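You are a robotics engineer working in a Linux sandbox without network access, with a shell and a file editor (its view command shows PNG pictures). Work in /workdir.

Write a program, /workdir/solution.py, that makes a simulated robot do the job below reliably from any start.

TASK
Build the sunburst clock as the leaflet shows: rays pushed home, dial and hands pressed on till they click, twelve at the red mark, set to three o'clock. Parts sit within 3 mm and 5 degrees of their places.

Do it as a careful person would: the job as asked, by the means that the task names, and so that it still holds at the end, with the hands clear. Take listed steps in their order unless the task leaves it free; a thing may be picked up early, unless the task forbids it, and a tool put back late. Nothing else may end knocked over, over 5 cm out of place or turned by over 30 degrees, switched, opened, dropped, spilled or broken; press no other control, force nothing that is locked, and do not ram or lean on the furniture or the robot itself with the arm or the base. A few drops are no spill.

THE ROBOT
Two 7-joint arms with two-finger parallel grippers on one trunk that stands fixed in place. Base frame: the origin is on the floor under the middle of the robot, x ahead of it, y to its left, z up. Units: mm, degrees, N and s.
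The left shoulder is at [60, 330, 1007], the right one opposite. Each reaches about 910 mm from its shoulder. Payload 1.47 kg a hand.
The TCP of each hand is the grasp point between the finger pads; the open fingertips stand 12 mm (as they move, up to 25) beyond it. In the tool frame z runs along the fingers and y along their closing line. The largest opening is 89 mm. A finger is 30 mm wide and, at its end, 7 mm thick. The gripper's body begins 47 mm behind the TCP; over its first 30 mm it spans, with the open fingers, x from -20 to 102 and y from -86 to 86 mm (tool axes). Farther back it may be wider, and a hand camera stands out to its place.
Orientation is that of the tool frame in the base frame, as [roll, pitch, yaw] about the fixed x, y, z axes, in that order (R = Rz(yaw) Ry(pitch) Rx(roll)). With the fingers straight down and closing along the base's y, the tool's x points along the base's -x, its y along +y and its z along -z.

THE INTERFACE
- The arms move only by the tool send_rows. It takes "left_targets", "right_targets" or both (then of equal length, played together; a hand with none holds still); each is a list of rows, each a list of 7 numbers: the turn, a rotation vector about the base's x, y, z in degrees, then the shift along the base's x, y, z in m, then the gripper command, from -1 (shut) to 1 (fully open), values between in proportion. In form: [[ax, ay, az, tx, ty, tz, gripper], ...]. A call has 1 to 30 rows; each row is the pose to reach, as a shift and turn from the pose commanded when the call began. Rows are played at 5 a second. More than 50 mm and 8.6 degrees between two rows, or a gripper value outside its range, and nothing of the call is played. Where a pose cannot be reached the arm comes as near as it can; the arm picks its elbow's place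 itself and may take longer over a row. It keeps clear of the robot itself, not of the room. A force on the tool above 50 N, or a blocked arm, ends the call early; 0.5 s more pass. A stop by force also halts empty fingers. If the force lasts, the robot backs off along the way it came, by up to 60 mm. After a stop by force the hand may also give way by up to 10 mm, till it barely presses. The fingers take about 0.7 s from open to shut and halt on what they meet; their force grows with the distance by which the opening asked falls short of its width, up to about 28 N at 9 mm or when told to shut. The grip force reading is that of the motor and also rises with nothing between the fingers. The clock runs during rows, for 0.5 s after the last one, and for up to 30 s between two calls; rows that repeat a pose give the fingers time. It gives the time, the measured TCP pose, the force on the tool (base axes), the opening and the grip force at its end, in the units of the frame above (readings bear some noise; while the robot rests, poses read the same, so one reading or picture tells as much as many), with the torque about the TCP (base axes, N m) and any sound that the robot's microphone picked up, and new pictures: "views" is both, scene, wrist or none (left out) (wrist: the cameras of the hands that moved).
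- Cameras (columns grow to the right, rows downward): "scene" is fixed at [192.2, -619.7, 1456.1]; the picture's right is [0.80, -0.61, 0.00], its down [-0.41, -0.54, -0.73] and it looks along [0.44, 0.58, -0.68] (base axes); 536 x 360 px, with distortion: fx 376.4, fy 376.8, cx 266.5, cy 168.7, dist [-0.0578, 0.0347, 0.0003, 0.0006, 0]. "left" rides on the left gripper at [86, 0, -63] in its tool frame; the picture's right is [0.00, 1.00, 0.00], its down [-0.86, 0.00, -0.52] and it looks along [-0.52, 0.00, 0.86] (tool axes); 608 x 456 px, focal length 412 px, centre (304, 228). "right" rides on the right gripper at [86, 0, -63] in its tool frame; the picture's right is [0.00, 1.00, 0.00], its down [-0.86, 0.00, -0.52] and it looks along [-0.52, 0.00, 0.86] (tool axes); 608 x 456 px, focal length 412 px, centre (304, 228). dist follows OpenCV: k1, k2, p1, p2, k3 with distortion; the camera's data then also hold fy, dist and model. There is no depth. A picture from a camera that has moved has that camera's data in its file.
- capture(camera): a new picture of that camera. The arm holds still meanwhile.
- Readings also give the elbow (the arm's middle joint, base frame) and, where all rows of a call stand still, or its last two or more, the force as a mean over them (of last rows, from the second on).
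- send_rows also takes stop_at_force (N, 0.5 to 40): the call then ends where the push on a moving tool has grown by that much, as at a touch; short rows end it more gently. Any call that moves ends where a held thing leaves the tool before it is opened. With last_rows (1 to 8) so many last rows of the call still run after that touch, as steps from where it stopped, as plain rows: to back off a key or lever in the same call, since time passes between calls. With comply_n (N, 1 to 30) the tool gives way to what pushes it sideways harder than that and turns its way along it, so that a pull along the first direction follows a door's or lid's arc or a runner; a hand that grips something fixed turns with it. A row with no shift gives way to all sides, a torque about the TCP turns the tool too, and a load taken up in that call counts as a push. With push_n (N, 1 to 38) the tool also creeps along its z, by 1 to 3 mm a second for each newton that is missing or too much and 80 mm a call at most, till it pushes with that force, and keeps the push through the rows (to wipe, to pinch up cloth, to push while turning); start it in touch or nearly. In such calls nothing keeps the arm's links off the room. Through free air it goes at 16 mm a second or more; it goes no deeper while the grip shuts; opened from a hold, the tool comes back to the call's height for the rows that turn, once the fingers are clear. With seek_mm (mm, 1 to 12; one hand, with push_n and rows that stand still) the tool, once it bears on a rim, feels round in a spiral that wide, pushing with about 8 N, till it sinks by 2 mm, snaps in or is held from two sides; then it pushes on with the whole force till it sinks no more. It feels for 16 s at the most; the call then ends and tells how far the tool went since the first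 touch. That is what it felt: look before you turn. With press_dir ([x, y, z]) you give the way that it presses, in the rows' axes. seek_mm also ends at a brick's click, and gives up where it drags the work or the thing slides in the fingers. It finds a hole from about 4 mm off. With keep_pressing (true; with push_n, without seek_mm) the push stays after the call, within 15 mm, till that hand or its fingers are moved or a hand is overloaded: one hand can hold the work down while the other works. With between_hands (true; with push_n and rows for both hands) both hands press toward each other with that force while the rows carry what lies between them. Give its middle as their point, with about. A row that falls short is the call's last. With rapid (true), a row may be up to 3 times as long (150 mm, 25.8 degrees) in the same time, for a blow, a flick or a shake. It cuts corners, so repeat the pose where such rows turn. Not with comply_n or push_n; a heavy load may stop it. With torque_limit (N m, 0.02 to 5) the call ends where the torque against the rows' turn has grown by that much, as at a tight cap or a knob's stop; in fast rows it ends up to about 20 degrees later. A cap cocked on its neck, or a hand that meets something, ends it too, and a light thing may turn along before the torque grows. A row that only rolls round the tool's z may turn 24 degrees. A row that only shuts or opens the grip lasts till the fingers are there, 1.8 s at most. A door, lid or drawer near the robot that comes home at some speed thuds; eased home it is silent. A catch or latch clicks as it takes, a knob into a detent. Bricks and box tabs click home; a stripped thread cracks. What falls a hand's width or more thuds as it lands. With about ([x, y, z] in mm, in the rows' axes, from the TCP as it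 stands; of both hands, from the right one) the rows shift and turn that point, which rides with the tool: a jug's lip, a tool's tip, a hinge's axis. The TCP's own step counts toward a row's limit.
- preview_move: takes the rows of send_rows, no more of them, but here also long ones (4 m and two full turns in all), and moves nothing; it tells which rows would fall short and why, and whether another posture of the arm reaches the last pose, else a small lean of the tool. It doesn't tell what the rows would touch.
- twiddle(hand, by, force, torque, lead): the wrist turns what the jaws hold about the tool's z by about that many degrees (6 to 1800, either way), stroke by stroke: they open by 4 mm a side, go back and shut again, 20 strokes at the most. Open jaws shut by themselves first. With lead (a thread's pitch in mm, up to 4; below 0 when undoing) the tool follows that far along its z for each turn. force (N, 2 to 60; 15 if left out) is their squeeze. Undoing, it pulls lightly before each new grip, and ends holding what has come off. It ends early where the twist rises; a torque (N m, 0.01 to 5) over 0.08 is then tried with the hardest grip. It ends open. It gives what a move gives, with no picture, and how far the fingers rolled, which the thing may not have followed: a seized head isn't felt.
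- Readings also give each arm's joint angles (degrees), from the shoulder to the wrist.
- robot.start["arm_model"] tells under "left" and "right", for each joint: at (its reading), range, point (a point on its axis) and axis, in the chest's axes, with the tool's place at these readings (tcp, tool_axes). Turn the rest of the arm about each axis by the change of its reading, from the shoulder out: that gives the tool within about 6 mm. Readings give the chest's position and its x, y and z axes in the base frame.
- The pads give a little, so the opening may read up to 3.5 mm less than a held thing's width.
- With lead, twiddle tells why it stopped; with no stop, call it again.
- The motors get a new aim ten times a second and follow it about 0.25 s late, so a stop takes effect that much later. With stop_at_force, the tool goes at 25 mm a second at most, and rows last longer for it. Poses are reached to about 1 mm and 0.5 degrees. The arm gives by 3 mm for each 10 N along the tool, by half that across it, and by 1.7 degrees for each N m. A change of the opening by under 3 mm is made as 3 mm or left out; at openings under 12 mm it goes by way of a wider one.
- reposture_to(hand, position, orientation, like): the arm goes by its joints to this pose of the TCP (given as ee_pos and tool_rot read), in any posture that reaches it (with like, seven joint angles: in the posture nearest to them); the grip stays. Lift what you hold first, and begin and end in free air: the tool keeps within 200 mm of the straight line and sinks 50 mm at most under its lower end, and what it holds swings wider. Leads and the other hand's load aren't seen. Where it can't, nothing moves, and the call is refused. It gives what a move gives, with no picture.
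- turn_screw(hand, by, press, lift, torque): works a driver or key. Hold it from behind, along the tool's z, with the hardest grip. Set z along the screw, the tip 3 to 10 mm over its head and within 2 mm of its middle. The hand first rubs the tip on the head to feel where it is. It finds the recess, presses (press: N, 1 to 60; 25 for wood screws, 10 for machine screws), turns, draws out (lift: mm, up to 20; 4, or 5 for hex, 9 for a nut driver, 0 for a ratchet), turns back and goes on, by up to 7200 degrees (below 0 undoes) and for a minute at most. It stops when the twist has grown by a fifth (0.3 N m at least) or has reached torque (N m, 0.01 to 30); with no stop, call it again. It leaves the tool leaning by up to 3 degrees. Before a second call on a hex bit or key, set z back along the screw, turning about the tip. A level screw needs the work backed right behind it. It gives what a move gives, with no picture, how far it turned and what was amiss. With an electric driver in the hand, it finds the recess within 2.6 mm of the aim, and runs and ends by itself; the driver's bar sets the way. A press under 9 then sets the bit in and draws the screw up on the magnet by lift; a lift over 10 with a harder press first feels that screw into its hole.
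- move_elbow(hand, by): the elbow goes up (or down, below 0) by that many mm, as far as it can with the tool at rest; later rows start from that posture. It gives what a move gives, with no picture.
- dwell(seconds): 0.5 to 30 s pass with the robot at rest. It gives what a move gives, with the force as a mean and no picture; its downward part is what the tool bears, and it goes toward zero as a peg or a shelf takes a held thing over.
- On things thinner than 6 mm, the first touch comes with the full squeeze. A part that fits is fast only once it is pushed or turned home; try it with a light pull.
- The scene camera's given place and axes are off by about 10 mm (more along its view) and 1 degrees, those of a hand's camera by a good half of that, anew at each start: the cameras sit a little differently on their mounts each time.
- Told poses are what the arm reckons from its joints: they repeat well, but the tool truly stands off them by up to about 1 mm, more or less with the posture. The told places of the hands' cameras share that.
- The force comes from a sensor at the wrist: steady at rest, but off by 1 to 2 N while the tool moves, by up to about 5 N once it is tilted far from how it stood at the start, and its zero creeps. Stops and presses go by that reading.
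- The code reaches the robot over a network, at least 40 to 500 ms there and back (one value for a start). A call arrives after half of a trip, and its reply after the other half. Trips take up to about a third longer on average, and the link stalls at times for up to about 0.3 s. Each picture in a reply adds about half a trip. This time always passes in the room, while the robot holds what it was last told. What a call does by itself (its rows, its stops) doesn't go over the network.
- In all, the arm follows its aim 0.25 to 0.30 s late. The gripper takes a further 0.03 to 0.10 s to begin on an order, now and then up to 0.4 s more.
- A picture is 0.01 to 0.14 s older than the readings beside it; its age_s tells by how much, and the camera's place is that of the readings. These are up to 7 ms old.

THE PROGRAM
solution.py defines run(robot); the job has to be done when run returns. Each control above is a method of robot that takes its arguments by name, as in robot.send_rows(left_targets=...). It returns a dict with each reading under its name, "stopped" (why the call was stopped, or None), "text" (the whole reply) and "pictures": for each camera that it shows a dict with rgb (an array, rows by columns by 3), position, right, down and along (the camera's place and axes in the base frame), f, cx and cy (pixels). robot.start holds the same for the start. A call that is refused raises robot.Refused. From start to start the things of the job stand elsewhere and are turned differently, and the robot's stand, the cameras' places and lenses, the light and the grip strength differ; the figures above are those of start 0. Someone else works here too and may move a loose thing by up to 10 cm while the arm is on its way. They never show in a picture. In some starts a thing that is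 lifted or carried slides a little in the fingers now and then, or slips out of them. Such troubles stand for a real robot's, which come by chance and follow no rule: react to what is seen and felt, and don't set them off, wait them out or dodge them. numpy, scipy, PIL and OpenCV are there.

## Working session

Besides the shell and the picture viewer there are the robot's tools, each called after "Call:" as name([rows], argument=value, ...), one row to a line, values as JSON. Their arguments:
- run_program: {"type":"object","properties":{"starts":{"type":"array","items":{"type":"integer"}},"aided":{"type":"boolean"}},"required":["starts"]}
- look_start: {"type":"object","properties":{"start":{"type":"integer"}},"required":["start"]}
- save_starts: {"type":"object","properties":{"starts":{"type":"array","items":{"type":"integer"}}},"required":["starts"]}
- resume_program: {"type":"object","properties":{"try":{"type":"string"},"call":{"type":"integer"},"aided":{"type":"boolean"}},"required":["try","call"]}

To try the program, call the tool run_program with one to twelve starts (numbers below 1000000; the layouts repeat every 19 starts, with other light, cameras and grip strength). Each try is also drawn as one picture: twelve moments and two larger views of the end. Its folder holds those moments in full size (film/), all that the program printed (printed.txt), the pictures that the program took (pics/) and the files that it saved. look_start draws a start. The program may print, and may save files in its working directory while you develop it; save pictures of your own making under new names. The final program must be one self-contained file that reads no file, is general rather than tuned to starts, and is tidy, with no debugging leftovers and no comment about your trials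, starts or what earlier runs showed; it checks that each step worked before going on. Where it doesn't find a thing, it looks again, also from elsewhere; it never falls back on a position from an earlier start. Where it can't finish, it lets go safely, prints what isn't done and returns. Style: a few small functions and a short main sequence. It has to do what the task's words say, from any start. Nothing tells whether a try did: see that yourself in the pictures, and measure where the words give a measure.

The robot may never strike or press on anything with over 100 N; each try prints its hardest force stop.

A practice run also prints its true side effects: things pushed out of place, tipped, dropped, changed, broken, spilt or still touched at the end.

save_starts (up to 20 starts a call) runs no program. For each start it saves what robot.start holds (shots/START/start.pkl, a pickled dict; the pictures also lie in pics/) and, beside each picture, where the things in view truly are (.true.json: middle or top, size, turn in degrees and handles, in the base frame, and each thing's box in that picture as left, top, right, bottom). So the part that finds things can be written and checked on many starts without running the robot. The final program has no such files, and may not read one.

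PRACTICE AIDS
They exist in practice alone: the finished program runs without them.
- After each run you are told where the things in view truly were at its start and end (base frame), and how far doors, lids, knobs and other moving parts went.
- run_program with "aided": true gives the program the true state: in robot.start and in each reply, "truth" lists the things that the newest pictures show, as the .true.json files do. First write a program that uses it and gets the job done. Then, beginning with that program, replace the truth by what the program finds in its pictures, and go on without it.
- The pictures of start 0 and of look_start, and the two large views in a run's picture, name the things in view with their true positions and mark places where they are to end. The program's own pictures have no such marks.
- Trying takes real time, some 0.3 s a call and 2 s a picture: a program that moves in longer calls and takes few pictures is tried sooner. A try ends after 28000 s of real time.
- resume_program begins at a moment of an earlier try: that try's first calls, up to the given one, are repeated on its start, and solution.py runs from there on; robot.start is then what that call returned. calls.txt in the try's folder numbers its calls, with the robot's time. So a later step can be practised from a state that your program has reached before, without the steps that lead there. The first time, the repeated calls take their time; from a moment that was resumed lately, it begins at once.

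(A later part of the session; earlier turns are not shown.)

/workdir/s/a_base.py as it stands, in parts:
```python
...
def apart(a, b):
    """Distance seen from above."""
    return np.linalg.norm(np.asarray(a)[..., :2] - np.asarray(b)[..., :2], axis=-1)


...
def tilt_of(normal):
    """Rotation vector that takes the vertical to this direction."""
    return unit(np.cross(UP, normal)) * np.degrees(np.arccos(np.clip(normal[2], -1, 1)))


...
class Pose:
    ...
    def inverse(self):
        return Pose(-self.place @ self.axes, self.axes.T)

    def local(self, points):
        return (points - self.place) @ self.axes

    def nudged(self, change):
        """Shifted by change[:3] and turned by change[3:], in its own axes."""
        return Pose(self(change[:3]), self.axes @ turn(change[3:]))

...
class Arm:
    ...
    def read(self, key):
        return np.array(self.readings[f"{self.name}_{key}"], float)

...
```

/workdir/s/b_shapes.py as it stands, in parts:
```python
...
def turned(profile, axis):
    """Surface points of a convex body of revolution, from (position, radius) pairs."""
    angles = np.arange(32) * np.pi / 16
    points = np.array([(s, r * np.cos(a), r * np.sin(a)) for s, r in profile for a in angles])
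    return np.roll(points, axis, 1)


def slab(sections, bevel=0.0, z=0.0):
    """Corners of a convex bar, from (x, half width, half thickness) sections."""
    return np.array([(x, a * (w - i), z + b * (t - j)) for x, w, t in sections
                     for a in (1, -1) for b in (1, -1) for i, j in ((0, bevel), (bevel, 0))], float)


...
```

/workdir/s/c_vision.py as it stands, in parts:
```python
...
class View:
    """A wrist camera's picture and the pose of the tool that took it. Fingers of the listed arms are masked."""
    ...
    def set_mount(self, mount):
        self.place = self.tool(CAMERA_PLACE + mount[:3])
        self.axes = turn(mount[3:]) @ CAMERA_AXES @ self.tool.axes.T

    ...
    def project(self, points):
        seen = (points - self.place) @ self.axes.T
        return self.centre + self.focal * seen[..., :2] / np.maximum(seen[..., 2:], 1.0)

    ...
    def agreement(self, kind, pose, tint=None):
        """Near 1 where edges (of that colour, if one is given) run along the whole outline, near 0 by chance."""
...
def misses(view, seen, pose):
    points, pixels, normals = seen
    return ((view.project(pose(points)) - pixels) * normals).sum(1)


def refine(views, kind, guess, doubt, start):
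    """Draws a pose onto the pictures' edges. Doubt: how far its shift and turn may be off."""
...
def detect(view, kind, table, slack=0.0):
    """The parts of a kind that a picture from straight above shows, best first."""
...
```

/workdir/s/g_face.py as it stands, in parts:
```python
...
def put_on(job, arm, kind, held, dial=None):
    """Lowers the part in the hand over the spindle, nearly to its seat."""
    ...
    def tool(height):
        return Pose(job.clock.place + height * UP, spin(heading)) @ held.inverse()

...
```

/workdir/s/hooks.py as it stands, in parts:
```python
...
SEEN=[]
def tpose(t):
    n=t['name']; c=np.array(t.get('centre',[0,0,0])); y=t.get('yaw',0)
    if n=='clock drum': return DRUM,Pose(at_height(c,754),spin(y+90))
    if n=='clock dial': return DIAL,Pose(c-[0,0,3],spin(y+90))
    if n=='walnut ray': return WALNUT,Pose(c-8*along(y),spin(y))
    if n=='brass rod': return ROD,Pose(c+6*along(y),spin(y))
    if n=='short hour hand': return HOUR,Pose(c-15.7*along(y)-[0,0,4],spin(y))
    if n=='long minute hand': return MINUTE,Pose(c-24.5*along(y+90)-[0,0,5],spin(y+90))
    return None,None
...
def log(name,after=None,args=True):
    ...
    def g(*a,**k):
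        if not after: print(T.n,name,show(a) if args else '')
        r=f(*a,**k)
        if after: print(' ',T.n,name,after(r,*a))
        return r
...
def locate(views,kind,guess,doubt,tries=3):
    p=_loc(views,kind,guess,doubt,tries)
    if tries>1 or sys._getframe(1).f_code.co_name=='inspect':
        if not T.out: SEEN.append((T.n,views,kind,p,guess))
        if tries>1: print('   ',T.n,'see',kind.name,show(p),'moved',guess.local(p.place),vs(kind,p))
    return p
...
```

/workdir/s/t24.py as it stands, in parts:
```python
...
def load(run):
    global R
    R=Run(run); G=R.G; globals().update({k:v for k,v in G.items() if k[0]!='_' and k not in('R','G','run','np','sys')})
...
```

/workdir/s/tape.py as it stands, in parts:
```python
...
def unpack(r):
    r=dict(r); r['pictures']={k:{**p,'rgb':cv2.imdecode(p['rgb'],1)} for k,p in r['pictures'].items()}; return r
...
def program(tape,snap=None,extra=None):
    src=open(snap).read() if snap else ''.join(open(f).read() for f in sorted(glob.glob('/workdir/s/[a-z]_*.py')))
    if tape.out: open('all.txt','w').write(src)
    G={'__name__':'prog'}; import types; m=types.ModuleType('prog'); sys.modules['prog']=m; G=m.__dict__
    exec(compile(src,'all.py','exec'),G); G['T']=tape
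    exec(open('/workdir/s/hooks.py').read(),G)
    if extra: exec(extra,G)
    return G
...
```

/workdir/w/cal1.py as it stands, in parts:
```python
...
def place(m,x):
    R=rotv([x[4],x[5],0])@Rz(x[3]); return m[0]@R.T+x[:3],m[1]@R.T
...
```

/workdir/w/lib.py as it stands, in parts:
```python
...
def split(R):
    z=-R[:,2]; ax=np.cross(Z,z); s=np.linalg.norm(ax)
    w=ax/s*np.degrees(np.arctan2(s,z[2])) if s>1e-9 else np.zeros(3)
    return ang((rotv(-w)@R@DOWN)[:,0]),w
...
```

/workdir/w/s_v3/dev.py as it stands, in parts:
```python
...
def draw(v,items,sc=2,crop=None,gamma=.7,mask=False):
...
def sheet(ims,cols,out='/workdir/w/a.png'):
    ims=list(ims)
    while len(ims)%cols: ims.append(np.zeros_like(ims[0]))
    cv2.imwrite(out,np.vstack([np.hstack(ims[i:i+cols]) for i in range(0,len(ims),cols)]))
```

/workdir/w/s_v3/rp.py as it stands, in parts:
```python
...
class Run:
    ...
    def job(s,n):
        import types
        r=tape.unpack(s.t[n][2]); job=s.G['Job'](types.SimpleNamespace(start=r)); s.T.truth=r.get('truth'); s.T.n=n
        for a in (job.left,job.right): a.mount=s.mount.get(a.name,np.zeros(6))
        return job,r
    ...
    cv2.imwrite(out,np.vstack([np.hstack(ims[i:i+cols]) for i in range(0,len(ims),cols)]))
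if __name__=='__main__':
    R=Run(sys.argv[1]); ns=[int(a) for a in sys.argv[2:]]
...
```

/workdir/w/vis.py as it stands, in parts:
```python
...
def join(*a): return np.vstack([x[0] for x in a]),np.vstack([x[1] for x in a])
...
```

View /workdir/w/a.png

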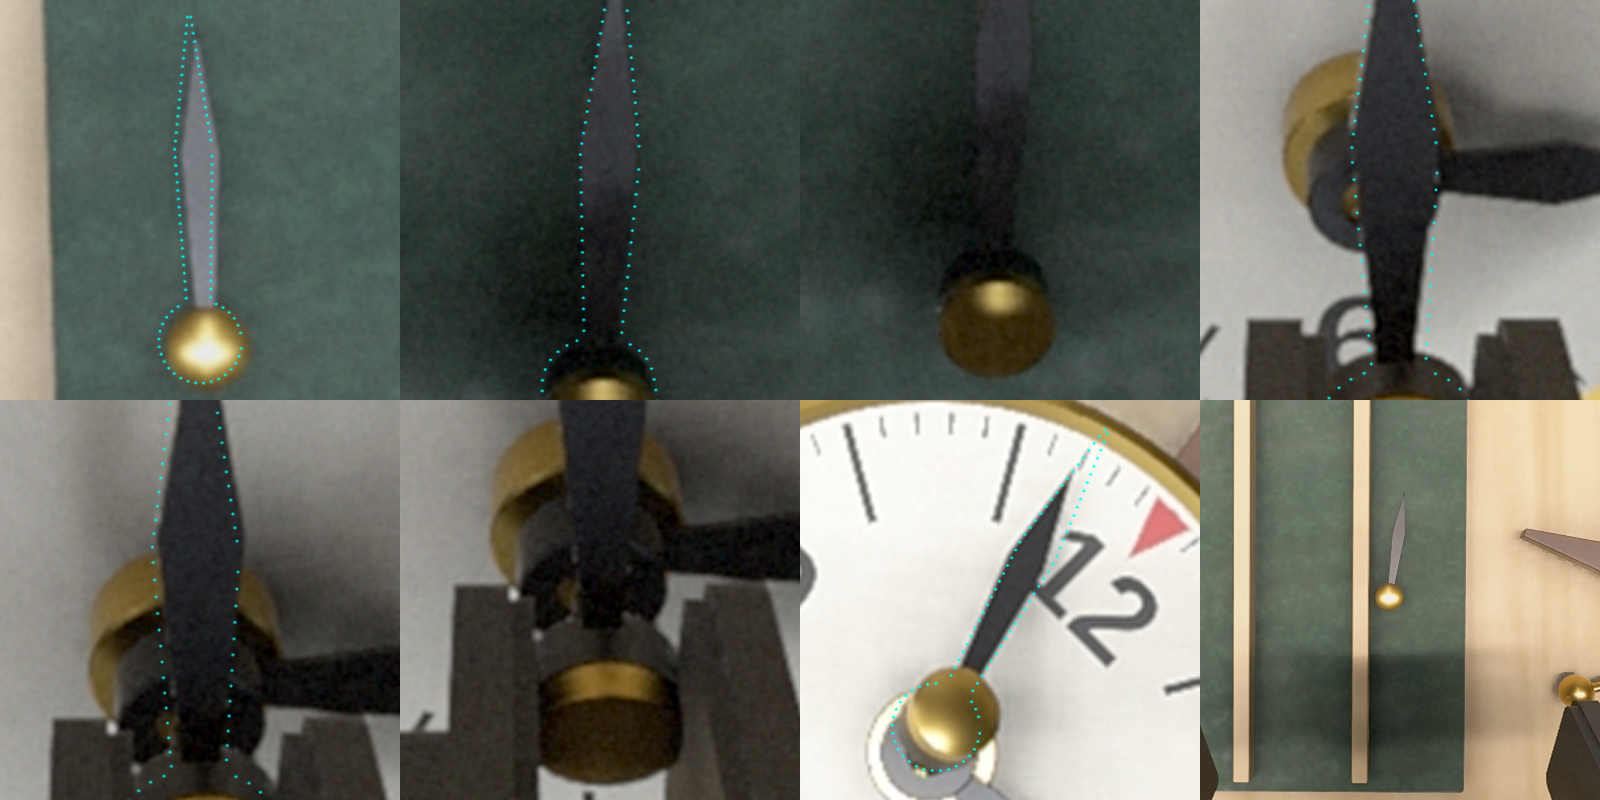

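```bash
cd /workdir && python - <<'E'
import glob,re,collections
C=collections.defaultdict(list); runs=0
for f in sorted(glob.glob('runs/0[2-4]*/log.txt')):
    L=open(f).read()
    if 'TAPE' in L or 'stopped at' in L[-200:]: continue
    runs+=1; ev=[]
    for m in re.finditer(r'(\d+) ! [^\n]*left the tool|Trying again: the part has slipped',L):
        k=re.findall(r'close_on \w+ (\w+)',L[:m.start()])[-1]; ev.append(f'{k}@{m[1]}')
    if ev: print(f[5:17],ev)
    for m in re.finditer(r'\d+ pr \[([^\]]*)\][^\n]*\n\s+\d+ !  snap',L):
        k=re.findall(r'close_on \w+ (\w+)',L[:m.start()])[-1]; C[k].append(float(m[1].split()[2]))
print(runs)
for k,v in C.items(): print(k,sorted(v))
E
grep -h -A3 "^[0-9]* press_top" runs/0*/log.txt | head; ls runs | tr '\n' ' ' | cut -c1-1800; du -sh runs; df -h . | tail -1
```

```text
025_start67/ ['walnut@270']
026_start14/ ['brass@32']
027_start17/ ['brass@23']
028_start15/ ['drum@151']
028_start17/ ['drum@47', 'walnut@181']
031_start102 ['walnut@60']
031_start108 ['brass@736']
031_start95/ ['drum@47']
031_start97/ ['walnut@65']
031_start99/ ['walnut@297']
036_start129 ['walnut@333']
038_start136 ['walnut@380']
038_start142 ['walnut@278']
041_start161 ['drum@52', 'walnut@313']
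041_start162 ['walnut@324']
041_start164 ['minute@960']
71
dial [14.3, 15.5, 16.5, 17.2, 17.2, 17.3, 18.0, 18.2, 18.7, 19.1, 19.3, 19.4, 19.4, 20.3, 20.4, 20.8, 21.2, 21.3, 21.4, 21.6, 22.0, 22.2, 23.6, 23.6, 23.9, 23.9, 24.4, 25.7, 25.9, 26.1, 26.3, 26.7, 26.9, 27.0, 27.7, 28.1, 28.3]
hour [-0.1, 1.1, 1.6, 1.8, 2.0, 2.4, 2.5, 2.6, 2.7, 4.1, 4.8, 5.5, 6.2, 6.3, 6.4, 6.4, 6.5, 6.9, 7.2, 7.2, 7.3, 7.3, 7.7, 7.9, 8.3, 8.7, 8.7, 8.7, 9.8, 9.8, 10.2, 10.6, 10.8, 11.0, 11.8, 12.3]
minute [2.0, 2.7, 2.7, 3.2, 3.3, 3.5, 3.6, 4.2, 4.7, 4.8, 5.2, 5.4, 5.8, 6.4, 6.8, 6.9, 7.1, 7.4, 7.5, 7.5, 7.6, 7.7, 8.3, 8.4, 9.0, 9.1, 9.2, 9.4, 10.4, 10.8, 12.1]
002_start1 003_start0 004_start0 005_start0 006_start0 007_start0 008_start0 009_start0 010_start0 011_start0 012_start0 013_start0 016_start27 017_start46 018_start38 018_start39 018_start41 018_start42 018_start47 018_start48 018_start49 018_start50 018_start52 018_start54 019_start1 020_start1 020_start4 021_start1 022_start1 023_start1 024_start1 025_start60 025_start65 025_start67 025_start68 025_start72 025_start74 026_start10 026_start11 026_start14 026_start15 026_start17 026_start8 027_start11 027_start14 027_start15 027_start17 027_start4 028_start10 028_start11 028_start15 028_start17 028_start3 028_start8 029_start15 030_start17 031_start100 031_start101 031_start102 031_start104 031_start107 031_start108 031_start109 031_start111 031_start95 031_start96 031_start97 031_start99 032_start100 032_start111 033_start99 034_start99 035_start115 035_start118 035_start119 036_start117 036_start123 036_start125 036_start126 036_start129 036_start130 036_start131 036_start132 036_start134 036_start137 036_start138 036_start142 037_start129 038_start117 038_start123 038_start136 038_start142 038_start148 039_start123 040_start123 041_start152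 041_start154 041_start155 041_start157 041_start158 041_start159 041_start160 041_start161 041_start162 041_start164 041_start165 041_start166 
8.8G	runs
/dev/vda        252G   11G   71G  13% /
```

```bash
cd /workdir/s && cat > t39.py <<'E'
from rp import *
import re,pickle
out=[]
for f in sorted(glob.glob('/workdir/runs/0[2-4]*/log.txt')):
    L=open(f).read(); run=f.split('/')[3]
    ms=list(re.finditer(r'(\d+) find (hour|minute) hand .*\n(?:.*\n)??\s+(\d+) see \2.*\n(?:.*\n){0,3}?\s+(\d+) close_on (\w+) .*\n\d+ put_on.*\n(?:.*\n)??\s+(\d+) see \2.*\n.*\n\s+(\d+) see \2',L))
    if not ms or not glob.glob(f[:-7]+'tape.pkl'): continue
    t=tape.read(f[:-7]+'tape.pkl'); mount={m[0]:np.array(eval(m[2])) for m in re.findall(r'calibrate (\w+) table (\S+) mount (.*)',L)}
    table=np.mean([float(x) for x in re.findall(r'calibrate \w+ table (\S+)',L)])
    for m in ms:
        ns=[int(m[i]) for i in (1,3,4,6,7)]
        if not t[ns[0]][2].get('truth'): continue
        seat=re.search(r'(\d+) see %s hand[^\n]*\n\d+ set_right  (\w+)'%m[2],L[m.end():])
        out.append(dict(run=run,kind=m[2],mount=mount,table=table,r=[t[n][2] for n in ns],seat=seat and t[int(seat[1])][2]))
pickle.dump(out,open('/workdir/w/hands.pkl','wb')); print(len(out))
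E
OMP_NUM_THREADS=1 timeout 550 python t39.py
cat > t40.py <<'E'
from rp import *
import pickle,types
T=types.SimpleNamespace(out=1,n=0,truth=None)
src=''.join(open(f).read() for f in sorted(glob.glob('/workdir/s/[a-z]_*.py'))); exec(src)
h=open('hooks.py').read(); exec(h[h.index('def tpose'):h.index('def vs')]); np.set_printoptions(precision=1,suppress=True,linewidth=200)
D=pickle.load(open('/workdir/w/hands.pkl','rb'))
def mk(d,r):
    r=tape.unpack(r); job=Job(types.SimpleNamespace(start=r))
    for a in (job.left,job.right): a.mount=d['mount'][a.name]
    if not r['pictures']: return job.left.pose,None
    n=list(r['pictures'])[0]; a=getattr(job,n); v=View(r['pictures'][n],a,(a,a.partner))
    return v,{k.name[:4]:p for k,p in map(tpose,r['truth']) if k}
def pipeline(d,kind):
    (v1,t1),(v2,t2),(g,_),(v3,t3),(v4,t4)=[mk(d,r) for r in d['r']]; key=kind.name[:4]
    p1=min(detect(v1,kind,d['table']),key=lambda p:apart(p.place,t1[key].place),default=None)
    if p1 is None: return None
    p2=locate([v1,v2],kind,p1,(8,8,8,*np.array(kind.doubt[3:])+[1,5,0]))
    held=g.inverse()@p2; held.place[1]=0
    p3=locate([v3],kind,v3.tool@held,(3,3,1,2,3,8)); held=v3.tool.inverse()@p3
    p4=locate([v4],kind,v4.tool@held,(3,3,1,2,3,8))
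    return np.array([[*t[key].local(p.place),tilt_of(t[key].axes.T@p.axes[:,2])[1],p.score] for p,t in ((p1,t1),(p2,t2),(p3,t3),(p4,t4))])
def test(kind,name,worst=3):
    E=[(d['run'],pipeline(d,kind)) for d in D if d['kind']==name]
    print(name,len(E),'lost',[r for r,e in E if e is None]); E=[x for x in E if x[1] is not None]; A=np.array([e for _,e in E])
    for i in range(4): print('  mean',A[:,i].mean(0).round(2).tolist(),'sd',A[:,i].std(0).round(2).tolist(),'min score %.2f'%A[:,i,4].min())
    for r,e in sorted(E,key=lambda x:-np.linalg.norm(x[1][3,:3]))[:worst]: print('  ',r,*e)
if __name__=='__main__':
    test(HOUR,'hour'); test(MINUTE,'minute')
E
OMP_NUM_THREADS=1 timeout 550 python t40.py
```

```text
72
hour 37 lost []
  mean [-0.05, -0.08, -0.73, 0.36, 0.9] sd [0.49, 0.51, 0.32, 0.07, 0.01] min score 0.87
  mean [-0.22, -0.11, -0.55, 0.7, 0.77] sd [0.56, 0.41, 0.53, 1.42, 0.07] min score 0.55
  mean [-0.22, 0.04, -0.75, 1.1, 0.91] sd [0.52, 0.45, 0.95, 0.91, 0.04] min score 0.76
  mean [-0.26, 0.0, -1.09, 0.36, 0.89] sd [0.54, 0.51, 0.83, 0.54, 0.03] min score 0.79
   041_start162 [-0.5 -0.8 -1.3  0.5  0.9] [-0.9 -0.5 -1.3  3.7  0.5] [ 0.6 -0.2 -2.8  0.7  0.8] [ 0.1 -0.9 -3.  -0.8  0.9]
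   036_start138 [-1.1  0.9 -1.4  0.4  0.9] [-1.3  0.8 -1.6  1.1  0.8] [-1.7  0.  -1.7  1.7  0.9] [-0.9  0.  -2.7  0.3  0.9]
   041_start154 [-0.7 -0.2 -0.6  0.3  0.9] [-1.  -0.1 -1.1  2.2  0.8] [-0.5  0.8 -2.2  0.1  0.9] [-0.7  0.3 -2.5  0.2  0.9]
minute 35 lost []
  mean [-0.5, -0.23, -0.46, 0.26, 0.88] sd [0.59, 0.56, 0.35, 0.05, 0.01] min score 0.83
  mean [-1.3, -0.21, 0.96, 1.94, 0.73] sd [0.9, 0.45, 1.1, 1.36, 0.06] min score 0.60
  mean [-0.16, -0.01, 0.04, 0.74, 0.72] sd [0.95, 0.61, 1.39, 0.45, 0.04] min score 0.64
  mean [-0.02, -0.06, -0.2, 0.68, 0.65] sd [0.84, 0.58, 1.45, 0.53, 0.06] min score 0.53
   041_start162 [-1.5 -1.6 -1.1  0.3  0.9] [-5.5 -0.8 -3.6  6.7  0.6] [-3.8 -0.2 -6.1  0.9  0.8] [-3.3 -0.5 -6.8 -0.2  0.6]
   041_start158 [-0.7 -0.6 -0.9  0.3  0.9] [-1.1  0.2 -0.3  3.6  0.7] [-0.8 -0.9 -1.7  0.1  0.7] [-1.1 -0.7 -2.4  0.5  0.7]
   036_start138 [-1.3 -0.  -1.1  0.2  0.9] [-2.2  0.2  0.5  2.8  0.7] [-0.5 -1.  -1.3  0.7  0.8] [-1.  -0.2 -1.8  0.7  0.6]
```

```bash
cd /workdir/s && cat > t41.py <<'E'
from t40 import *
ims=[]
for d in [d for d in D if d['kind']=='minute'][2::6][:5]:
    for i in (1,4):
        v,t=mk(d,d['r'][i]); p=t['minu']; c=tuple(map(float,(v.project(p([4,0,5]))+.5)*5))
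        ims.append(cv2.getRectSubPix(draw(v,[(MINUTE,p)] if 0 else (),sc=5,gamma=.5),(340,420),c))
sheet(ims[::2]+ims[1::2],5)
E
OMP_NUM_THREADS=1 timeout 550 python t41.py
```

```text
(no output)
```

View /workdir/w/a.png

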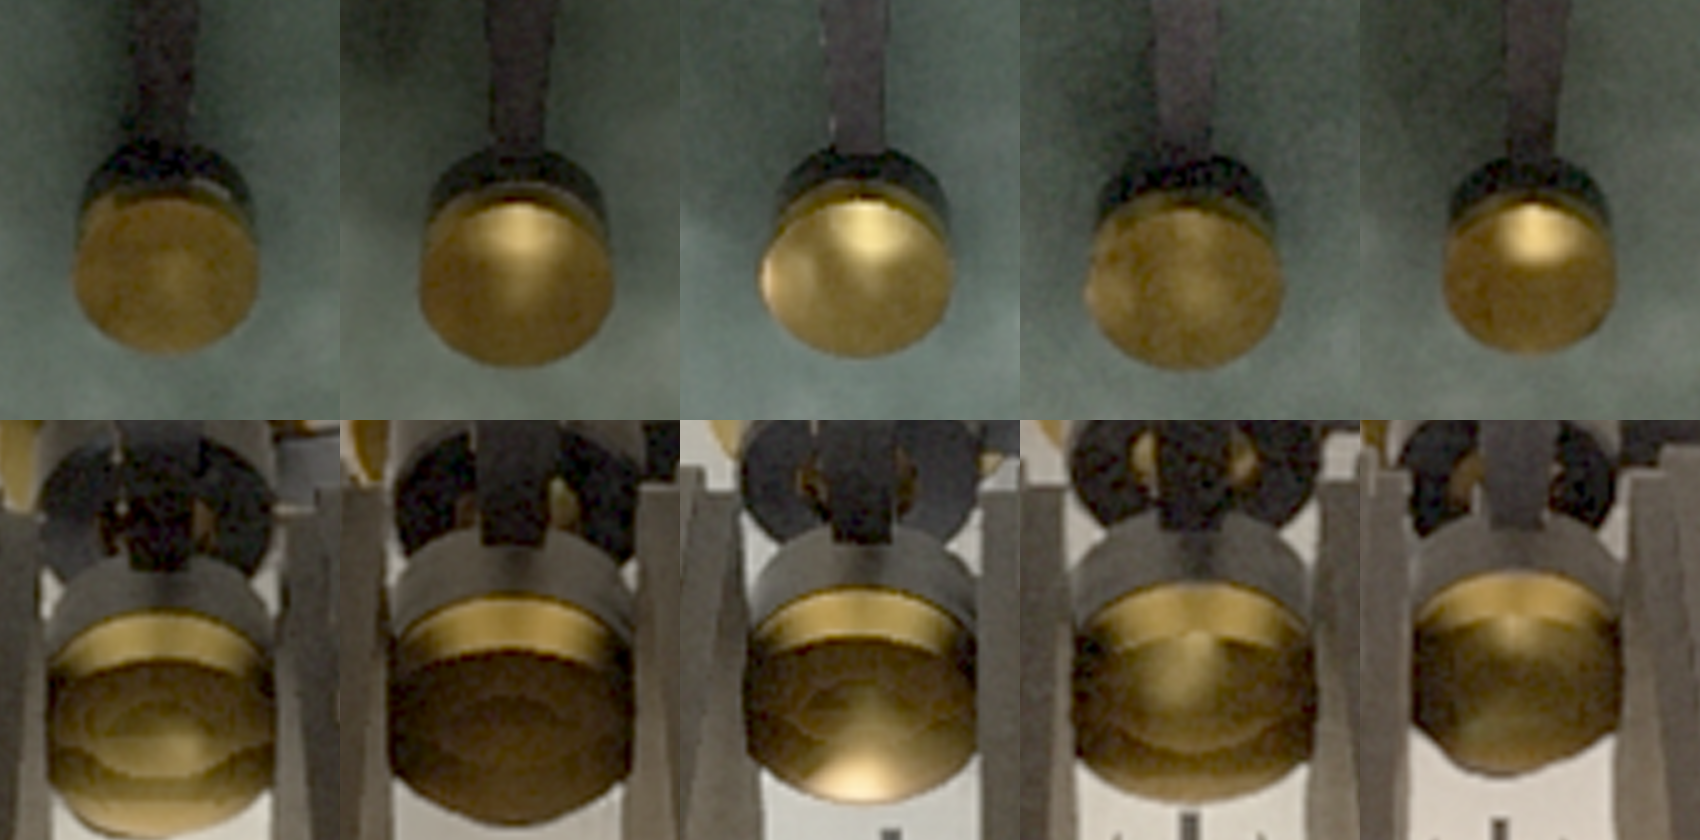

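```bash
cd /workdir/s && cat > t42.py <<'E'
from t40 import *
from scipy.optimize import minimize
V=[[mk(d,d['r'][i]) for i in (0,1,3)] for d in [d for d in D if d['kind']=='minute'][::4]]
def kind_of(p):
    z1,z2,ap,r,zb,w0,w1,x1,x2=p
    return replace(MINUTE,pieces=[turned([(z1,r),(z2,r),(ap,0.3)],2),slab([(7,w0,0.6),(x1,w1,0.6),(x2,0.2,0.6)],z=zb)])
def ev(p):
    k=kind_of(p); S=[];E=[]
    for (v1,t1),(v2,t2),(v3,t3) in V:
        q=refine([v1,v2],k,t2['minu'],(1,1,1,.3,.3,1),np.zeros(6)); S.append([v1.agreement(k,q),v2.agreement(k,q)]); E.append(t2['minu'].local(q.place))
        q=refine([v3],k,t3['minu'],(1,1,1,1,1,1),np.zeros(6)); S[-1].append(q.score); E[-1]=np.r_[E[-1],t3['minu'].local(q.place)]
    return np.mean(S,0),np.mean(E,0)
p=np.array([5.5,8.5,10.5,7,4,2,3.2,33,56]); steps=np.array([.6,.6,.6,.2,.6,.2,.2,1.5,1]); best=ev(p); print(best[0].round(3).tolist(),best[1])
for it in range(2):
    for i in range(len(p)):
        for s in (1,-1):
            imp=0
            while 1:
                q=p.copy(); q[i]+=s*steps[i]; e=ev(q)
                if e[0].sum()>best[0].sum()+.002: p,best,imp=q,e,1
                else: break
            if imp: break
    print(p.round(2).tolist(),best[0].round(3).tolist(),best[1],flush=True); steps/=2
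E
OMP_NUM_THREADS=1 timeout 570 python t42.py
```

```text
[0.864, 0.714, 0.679] [-0.5 -0.2  0.   0.2  0.  -0.2]
[5.5, 8.5, 10.5, 7.0, 4.0, 1.8, 3.0, 33.0, 54.0] [0.891, 0.735, 0.751] [-0.3 -0.2  0.3  0.4  0.1 -0.2]
[5.5, 8.5, 10.5, 7.0, 4.0, 1.8, 3.0, 33.0, 53.5] [0.896, 0.732, 0.761] [-0.2 -0.2  0.3  0.4  0.1 -0.2]
```

```bash
cd /workdir/s && cat > t43.py <<'E'
from t40 import *
def kind_of(p):
    z1,z2,ap,r,zb,w0,w1,x1,x2=p
    return replace(MINUTE,pieces=[turned([(z1,r),(z2,r),(ap,0.3)],2),slab([(7,w0,0.6),(x1,w1,0.6),(x2,0.2,0.6)],z=zb)])
k=kind_of([5.5, 8.5, 10.5, 7.0, 4.0, 1.8, 3.0, 33.0, 54.5])
test(k,'minute')
ims=[]
for d in [d for d in D if d['kind']=='minute'][2::10][:3]:
    for i in (1,3):
        v,t=mk(d,d['r'][i]); p=refine([v],k,t['minu'],(.5,.5,.5,.3,.3,1),np.zeros(6))
        ims.append(draw(v,[(k,p)],sc=4,gamma=.5,crop=(300,1000)))
sheet(ims,6)
E
OMP_NUM_THREADS=1 timeout 570 python t43.py
```

```text
minute 35 lost []
  mean [-0.19, -0.21, -0.18, 0.08, 0.9] sd [0.46, 0.51, 0.33, 0.08, 0.01] min score 0.87
  mean [-0.38, -0.21, 0.34, 0.82, 0.74] sd [0.6, 0.46, 0.62, 1.2, 0.06] min score 0.60
  mean [0.0, 0.01, -0.28, -0.49, 0.78] sd [0.61, 0.48, 0.97, 0.89, 0.04] min score 0.62
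  mean [0.25, -0.02, -0.22, -1.0, 0.73] sd [0.63, 0.55, 1.14, 1.04, 0.04] min score 0.65
   041_start162 [-1.2 -1.2 -0.8  0.   0.9] [-2.6 -0.2 -1.9  3.2  0.7] [-1.   0.1 -4.1 -2.4  0.8] [-0.7 -0.5 -4.5 -3.1  0.7]
   041_start154 [-1.1 -0.5 -0.1  0.   0.9] [-1.5 -0.3 -0.9  1.7  0.8] [-0.3 -0.4 -1.7 -0.9  0.7] [ 0.1  0.8 -2.5 -1.7  0.8]
   031_start101 [-0.6 -1.4 -0.1  0.1  0.9] [-0.9 -1.4  0.1  2.8  0.8] [-0.4  1.2 -1.4 -0.6  0.8] [-0.6  1.3 -1.6 -1.3  0.8]
```

View /workdir/w/a.png

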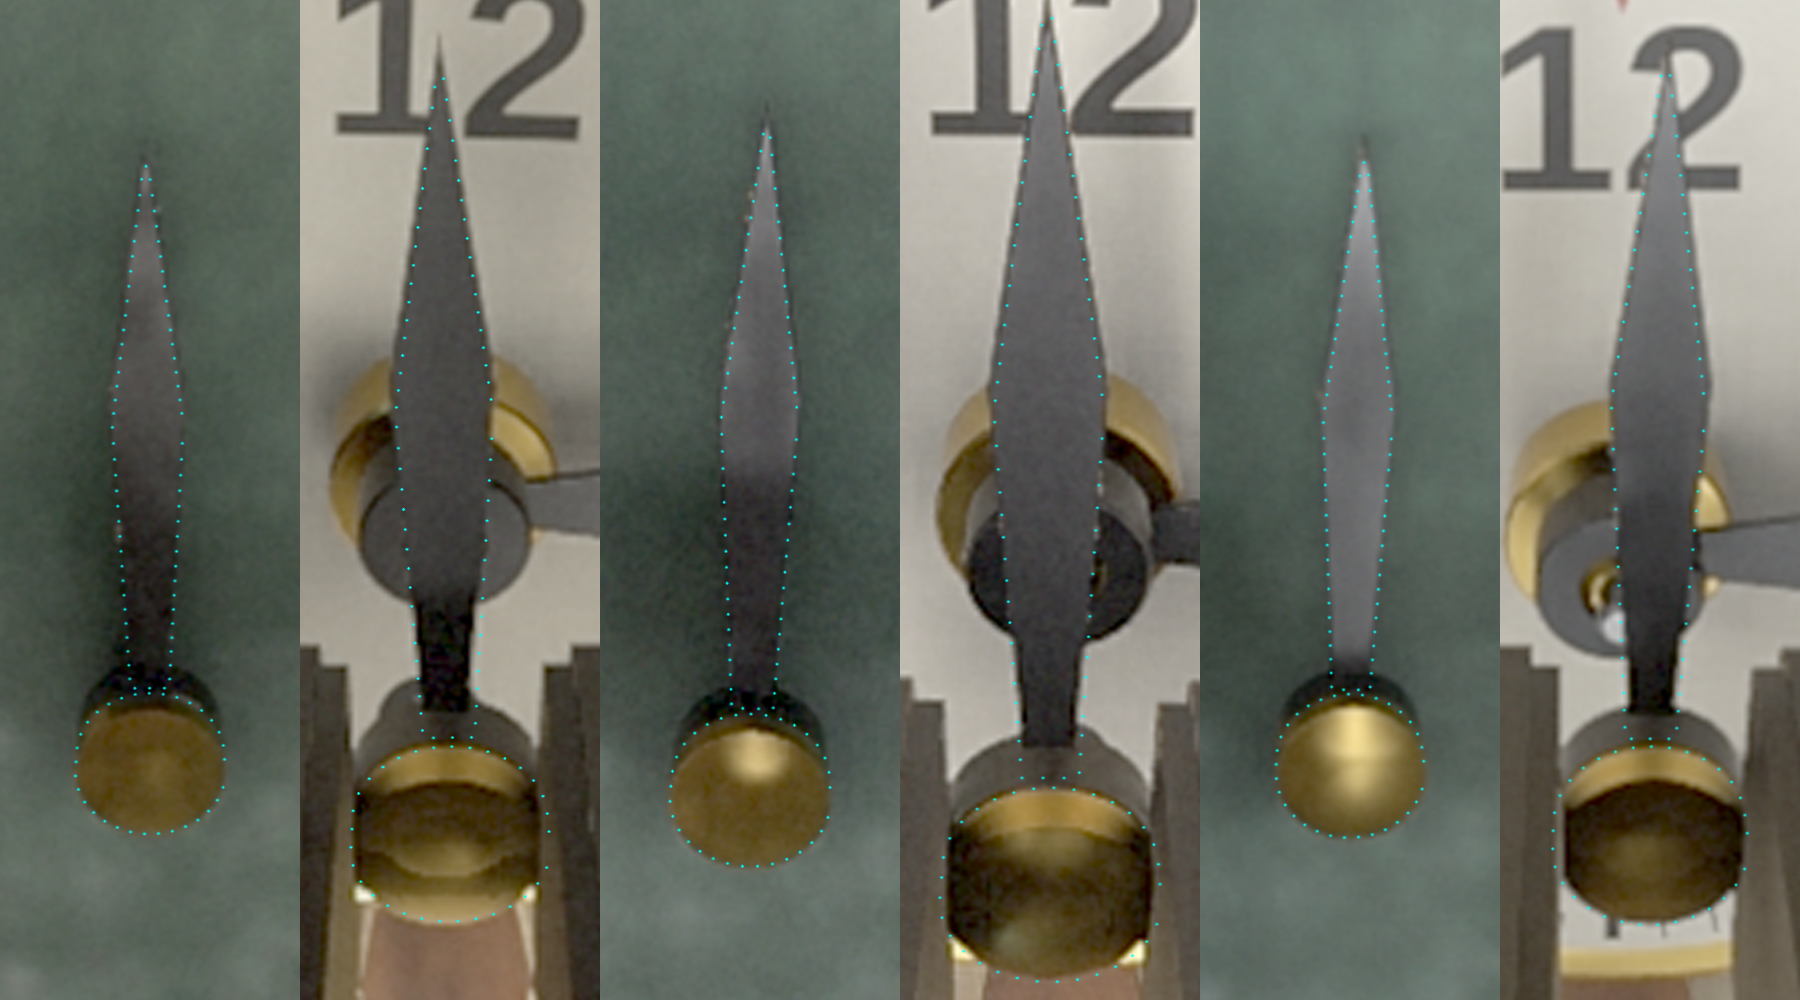

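```bash
cd /workdir/s && grep -h "calibrate" ../runs/041_start162/log.txt ../runs/041_start154/log.txt ../runs/036_start138/log.txt ../runs/041_start160/log.txt && cat > t44.py <<'E'
from rp import *
import pickle,re,sys
# collect calibration inputs
out=[]
X='''
_sf=see_fingers
def see_fingers(arm,views):
    CAL.append((arm.name,T.n)); return _sf(arm,views)
CAL=[]
'''
for f in sorted(glob.glob('/workdir/runs/03[168]*/log.txt')+glob.glob('/workdir/runs/041*/log.txt')):
    L=open(f).read(); ms=re.findall(r'(\d+) calibrate (\w+) table (\S+) mount (.*)',L)
    t=[]
    with open(f[:-7]+'tape.pkl','rb') as h:
        for i in range(int(ms[-1][0])+1): t.append(pickle.load(h))
    for n,a,tab,mo in ms:
        ns=[i for i in range(1,int(n)+1) if a in t[i][2]['pictures']][-4:]
        out.append(dict(run=f.split('/')[3],arm=a,table=float(tab),mount=np.array(eval(mo)),r=[t[i][2] for i in ns]))
pickle.dump(out,open('/workdir/w/cal.pkl','wb')); print(len(out))
E
OMP_NUM_THREADS=1 timeout 500 python t44.py; cat > t45.py <<'E'
from t40 import *
C=pickle.load(open('/workdir/w/cal.pkl','rb'))
def views_of(c):
    V=[]
    for r in c['r']:
        r=tape.unpack(r); job=Job(types.SimpleNamespace(start=r)); a=getattr(job,c['arm']); V.append(View(r['pictures'][c['arm']],a,(a,a.partner)))
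    return V,a,[p for k,p in map(tpose,r['truth']) if k is DRUM][0]
if __name__=='__main__':
    ims=[]
    for c in C:
        if c['arm']=='left' and c['run'][-3:] in ('162','154','160'):
            V,a,drum=views_of(c); v,tips=see_fingers(a,V); v.set_mount(c['mount']); print(c['run'],len(tips[0]),misses(v,tips,v.tool).reshape(-1)[::4].round(1))
            im=draw(v,[(FINGER_EDGES,v.tool)],sc=5)
            for s in (-1,1):
                ims.append(cv2.getRectSubPix(im,(560,500),tuple(map(float,(v.project(v.tool([0,s*47,5]))+.5)*5))))
    sheet(ims[::2]+ims[1::2],3)
E
OMP_NUM_THREADS=1 timeout 500 python t45.py
```

```text
  13 calibrate right table 730.3 mount [-0.51, 7.98, -0.66, 0.15, -0.32, -0.37]
  24 calibrate left table 728.7 mount [3.21, -10.15, 5.85, -0.31, -0.5, 0.02]
  17 calibrate right table 731.0 mount [2.54, 0.98, -2.22, -0.14, -0.42, -0.01]
  28 calibrate left table 729.4 mount [7.8, -3.68, -7.51, 0.08, -0.59, 0.21]
  17 calibrate right table 729.4 mount [6.0, 5.72, -7.76, -0.2, -0.27, -0.16]
  30 calibrate left table 729.6 mount [1.66, -1.84, 6.29, 0.02, -0.19, -0.78]
  13 calibrate right table 730.5 mount [0.82, 1.63, 2.8, -0.38, 0.36, -0.63]
  24 calibrate left table 731.0 mount [3.45, 4.87, 0.06, 0.05, 0.34, 0.29]
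81
041_start154 78 [-0.   0.1  0.1  0.   0.1  0.1  0.1  0.1  0.   0.1  0.1  0.1  0.1  0.1  0.1  0.1  0.1  0.1  0.1  0. ]
041_start160 72 [ 0.1 -0.2 -0.3  0.2  0.2  0.2  0.2  0.3  0.3  0.  -0.1  0.1  0.  -0.  -0.  -0.   0.1  0. ]
041_start162 62 [-0.2  0.   0.  -0.1  0.1 -0.1  0.2 -0.1  0.1 -0.   0.   0.1 -0.1  0.1  0.1  0.1]
```

View /workdir/w/a.png

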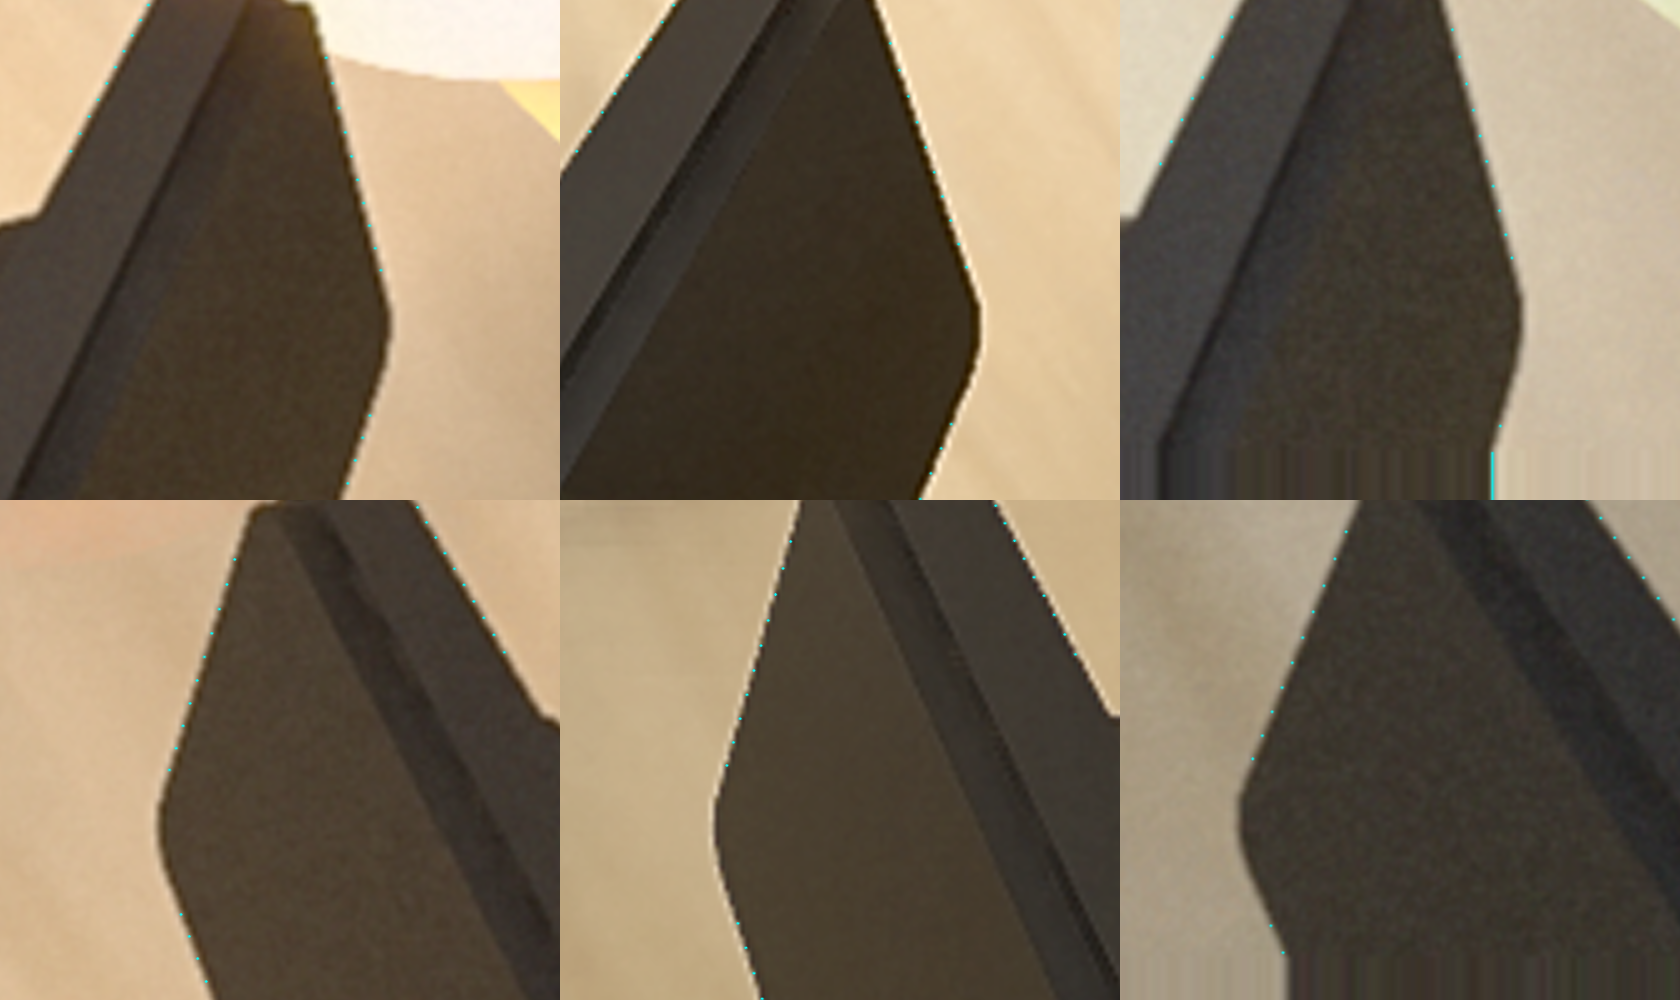

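```bash
cd /workdir/s && cat > t46.py <<'E'
from t40 import *
import t40,sys
def kind_of(p):
    z1,z2,ap,r,zb,w0,w1,x1,x2=p
    return replace(MINUTE,pieces=[turned([(z1,r),(z2,r),(ap,0.3)],2),slab([(7,w0,0.6),(x1,w1,0.6),(x2,0.2,0.6)],z=zb)])
def run(kind,name,doubts):
    R={i:[] for i in range(len(doubts))}; R2=[]; key=kind.name[:4]; names=[]
    for d in D:
        if d['kind']!=name: continue
        (v1,t1),(v2,t2),(g,_),(v3,t3),(v4,t4)=[mk(d,r) for r in d['r']]; names.append(d['run'][-3:])
        p1=locate([v1],kind,t1[key].nudged([1,1,0,0,0,1]),kind.doubt,1)
        p2=locate([v1,v2],kind,p1,(8,8,8,*np.array(kind.doubt[3:])+[1,5,0])); R2.append([*t2[key].local(p2.place),tilt_of(t2[key].axes.T@p2.axes[:,2])[1],p2.score])
        for i,doubt in enumerate(doubts):
            held=g.inverse()@p2; held.place[1]=0
            p3=locate([v3],kind,v3.tool@held,doubt); held=v3.tool.inverse()@p3
            p4=locate([v4],kind,v4.tool@held,doubt); R[i].append([*t4[key].local(p4.place),tilt_of(t4[key].axes.T@p4.axes[:,2])[1],min(p3.score,p4.score)])
    for lab,A in [('second',R2)]+[(doubts[i],R[i]) for i in R]:
        A=np.array(A); print(lab,'mean',A.mean(0).round(2).tolist(),'sd',A.std(0)[:4].round(2).tolist(),'z',A[:,2].min().round(1),A[:,2].max().round(1),'minscore %.2f'%A[:,4].min(),flush=True)
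ds=[(3,3,1,2,3,8),(3,3,.15,2,1,8),(3,3,.07,2,1,8)]
run(kind_of([5.5,8.5,10.5,6.8,3.5,1.6,3.1,33,55]),'minute',ds)
run(kind_of([5.5,8.5,10.5,6.8,2.5,1.6,3.1,33,55]),'minute',ds)
run(HOUR,'hour',ds)
E
OMP_NUM_THREADS=1 timeout 570 python t46.py
```

```text
second mean [-0.62, -0.21, 0.3, -0.15, 0.74] sd [0.62, 0.48, 0.68, 1.37] z -2.3 1.5 minscore 0.60
(3, 3, 1, 2, 3, 8) mean [0.45, -0.07, -0.05, -0.96, 0.71] sd [0.59, 0.56, 1.17, 1.03] z -4.7 1.4 minscore 0.60
(3, 3, 0.15, 2, 1, 8) mean [-0.03, -0.08, -0.91, -2.47, 0.71] sd [0.72, 0.56, 1.2, 1.17] z -5.7 0.9 minscore 0.63
(3, 3, 0.07, 2, 1, 8) mean [-0.05, -0.08, -0.93, -2.47, 0.71] sd [0.72, 0.56, 1.2, 1.17] z -5.7 0.8 minscore 0.63
second mean [-0.58, -0.22, 0.29, -0.93, 0.75] sd [0.66, 0.49, 0.73, 1.63] z -2.4 1.4 minscore 0.59
(3, 3, 1, 2, 3, 8) mean [0.74, -0.06, -0.03, -2.18, 0.72] sd [0.74, 0.55, 1.22, 1.22] z -4.8 1.5 minscore 0.60
(3, 3, 0.15, 2, 1, 8) mean [0.21, -0.07, -0.89, -3.37, 0.72] sd [0.83, 0.54, 1.28, 1.39] z -5.8 1.3 minscore 0.63
(3, 3, 0.07, 2, 1, 8) mean [0.18, -0.07, -0.91, -3.37, 0.72] sd [0.84, 0.54, 1.28, 1.39] z -5.9 1.2 minscore 0.63
second mean [-0.22, -0.1, -0.55, 0.7, 0.77] sd [0.56, 0.41, 0.52, 1.43] z -1.6 0.8 minscore 0.56
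(3, 3, 1, 2, 3, 8) mean [-0.26, 0.0, -1.09, 0.36, 0.87] sd [0.54, 0.51, 0.82, 0.55] z -2.9 0.6 minscore 0.76
(3, 3, 0.15, 2, 1, 8) mean [-0.15, -0.02, -1.08, -0.66, 0.87] sd [0.63, 0.51, 0.84, 0.65] z -2.7 0.7 minscore 0.78
(3, 3, 0.07, 2, 1, 8) mean [-0.16, -0.01, -1.08, -0.66, 0.87] sd [0.64, 0.51, 0.84, 0.65] z -2.7 0.7 minscore 0.78
```

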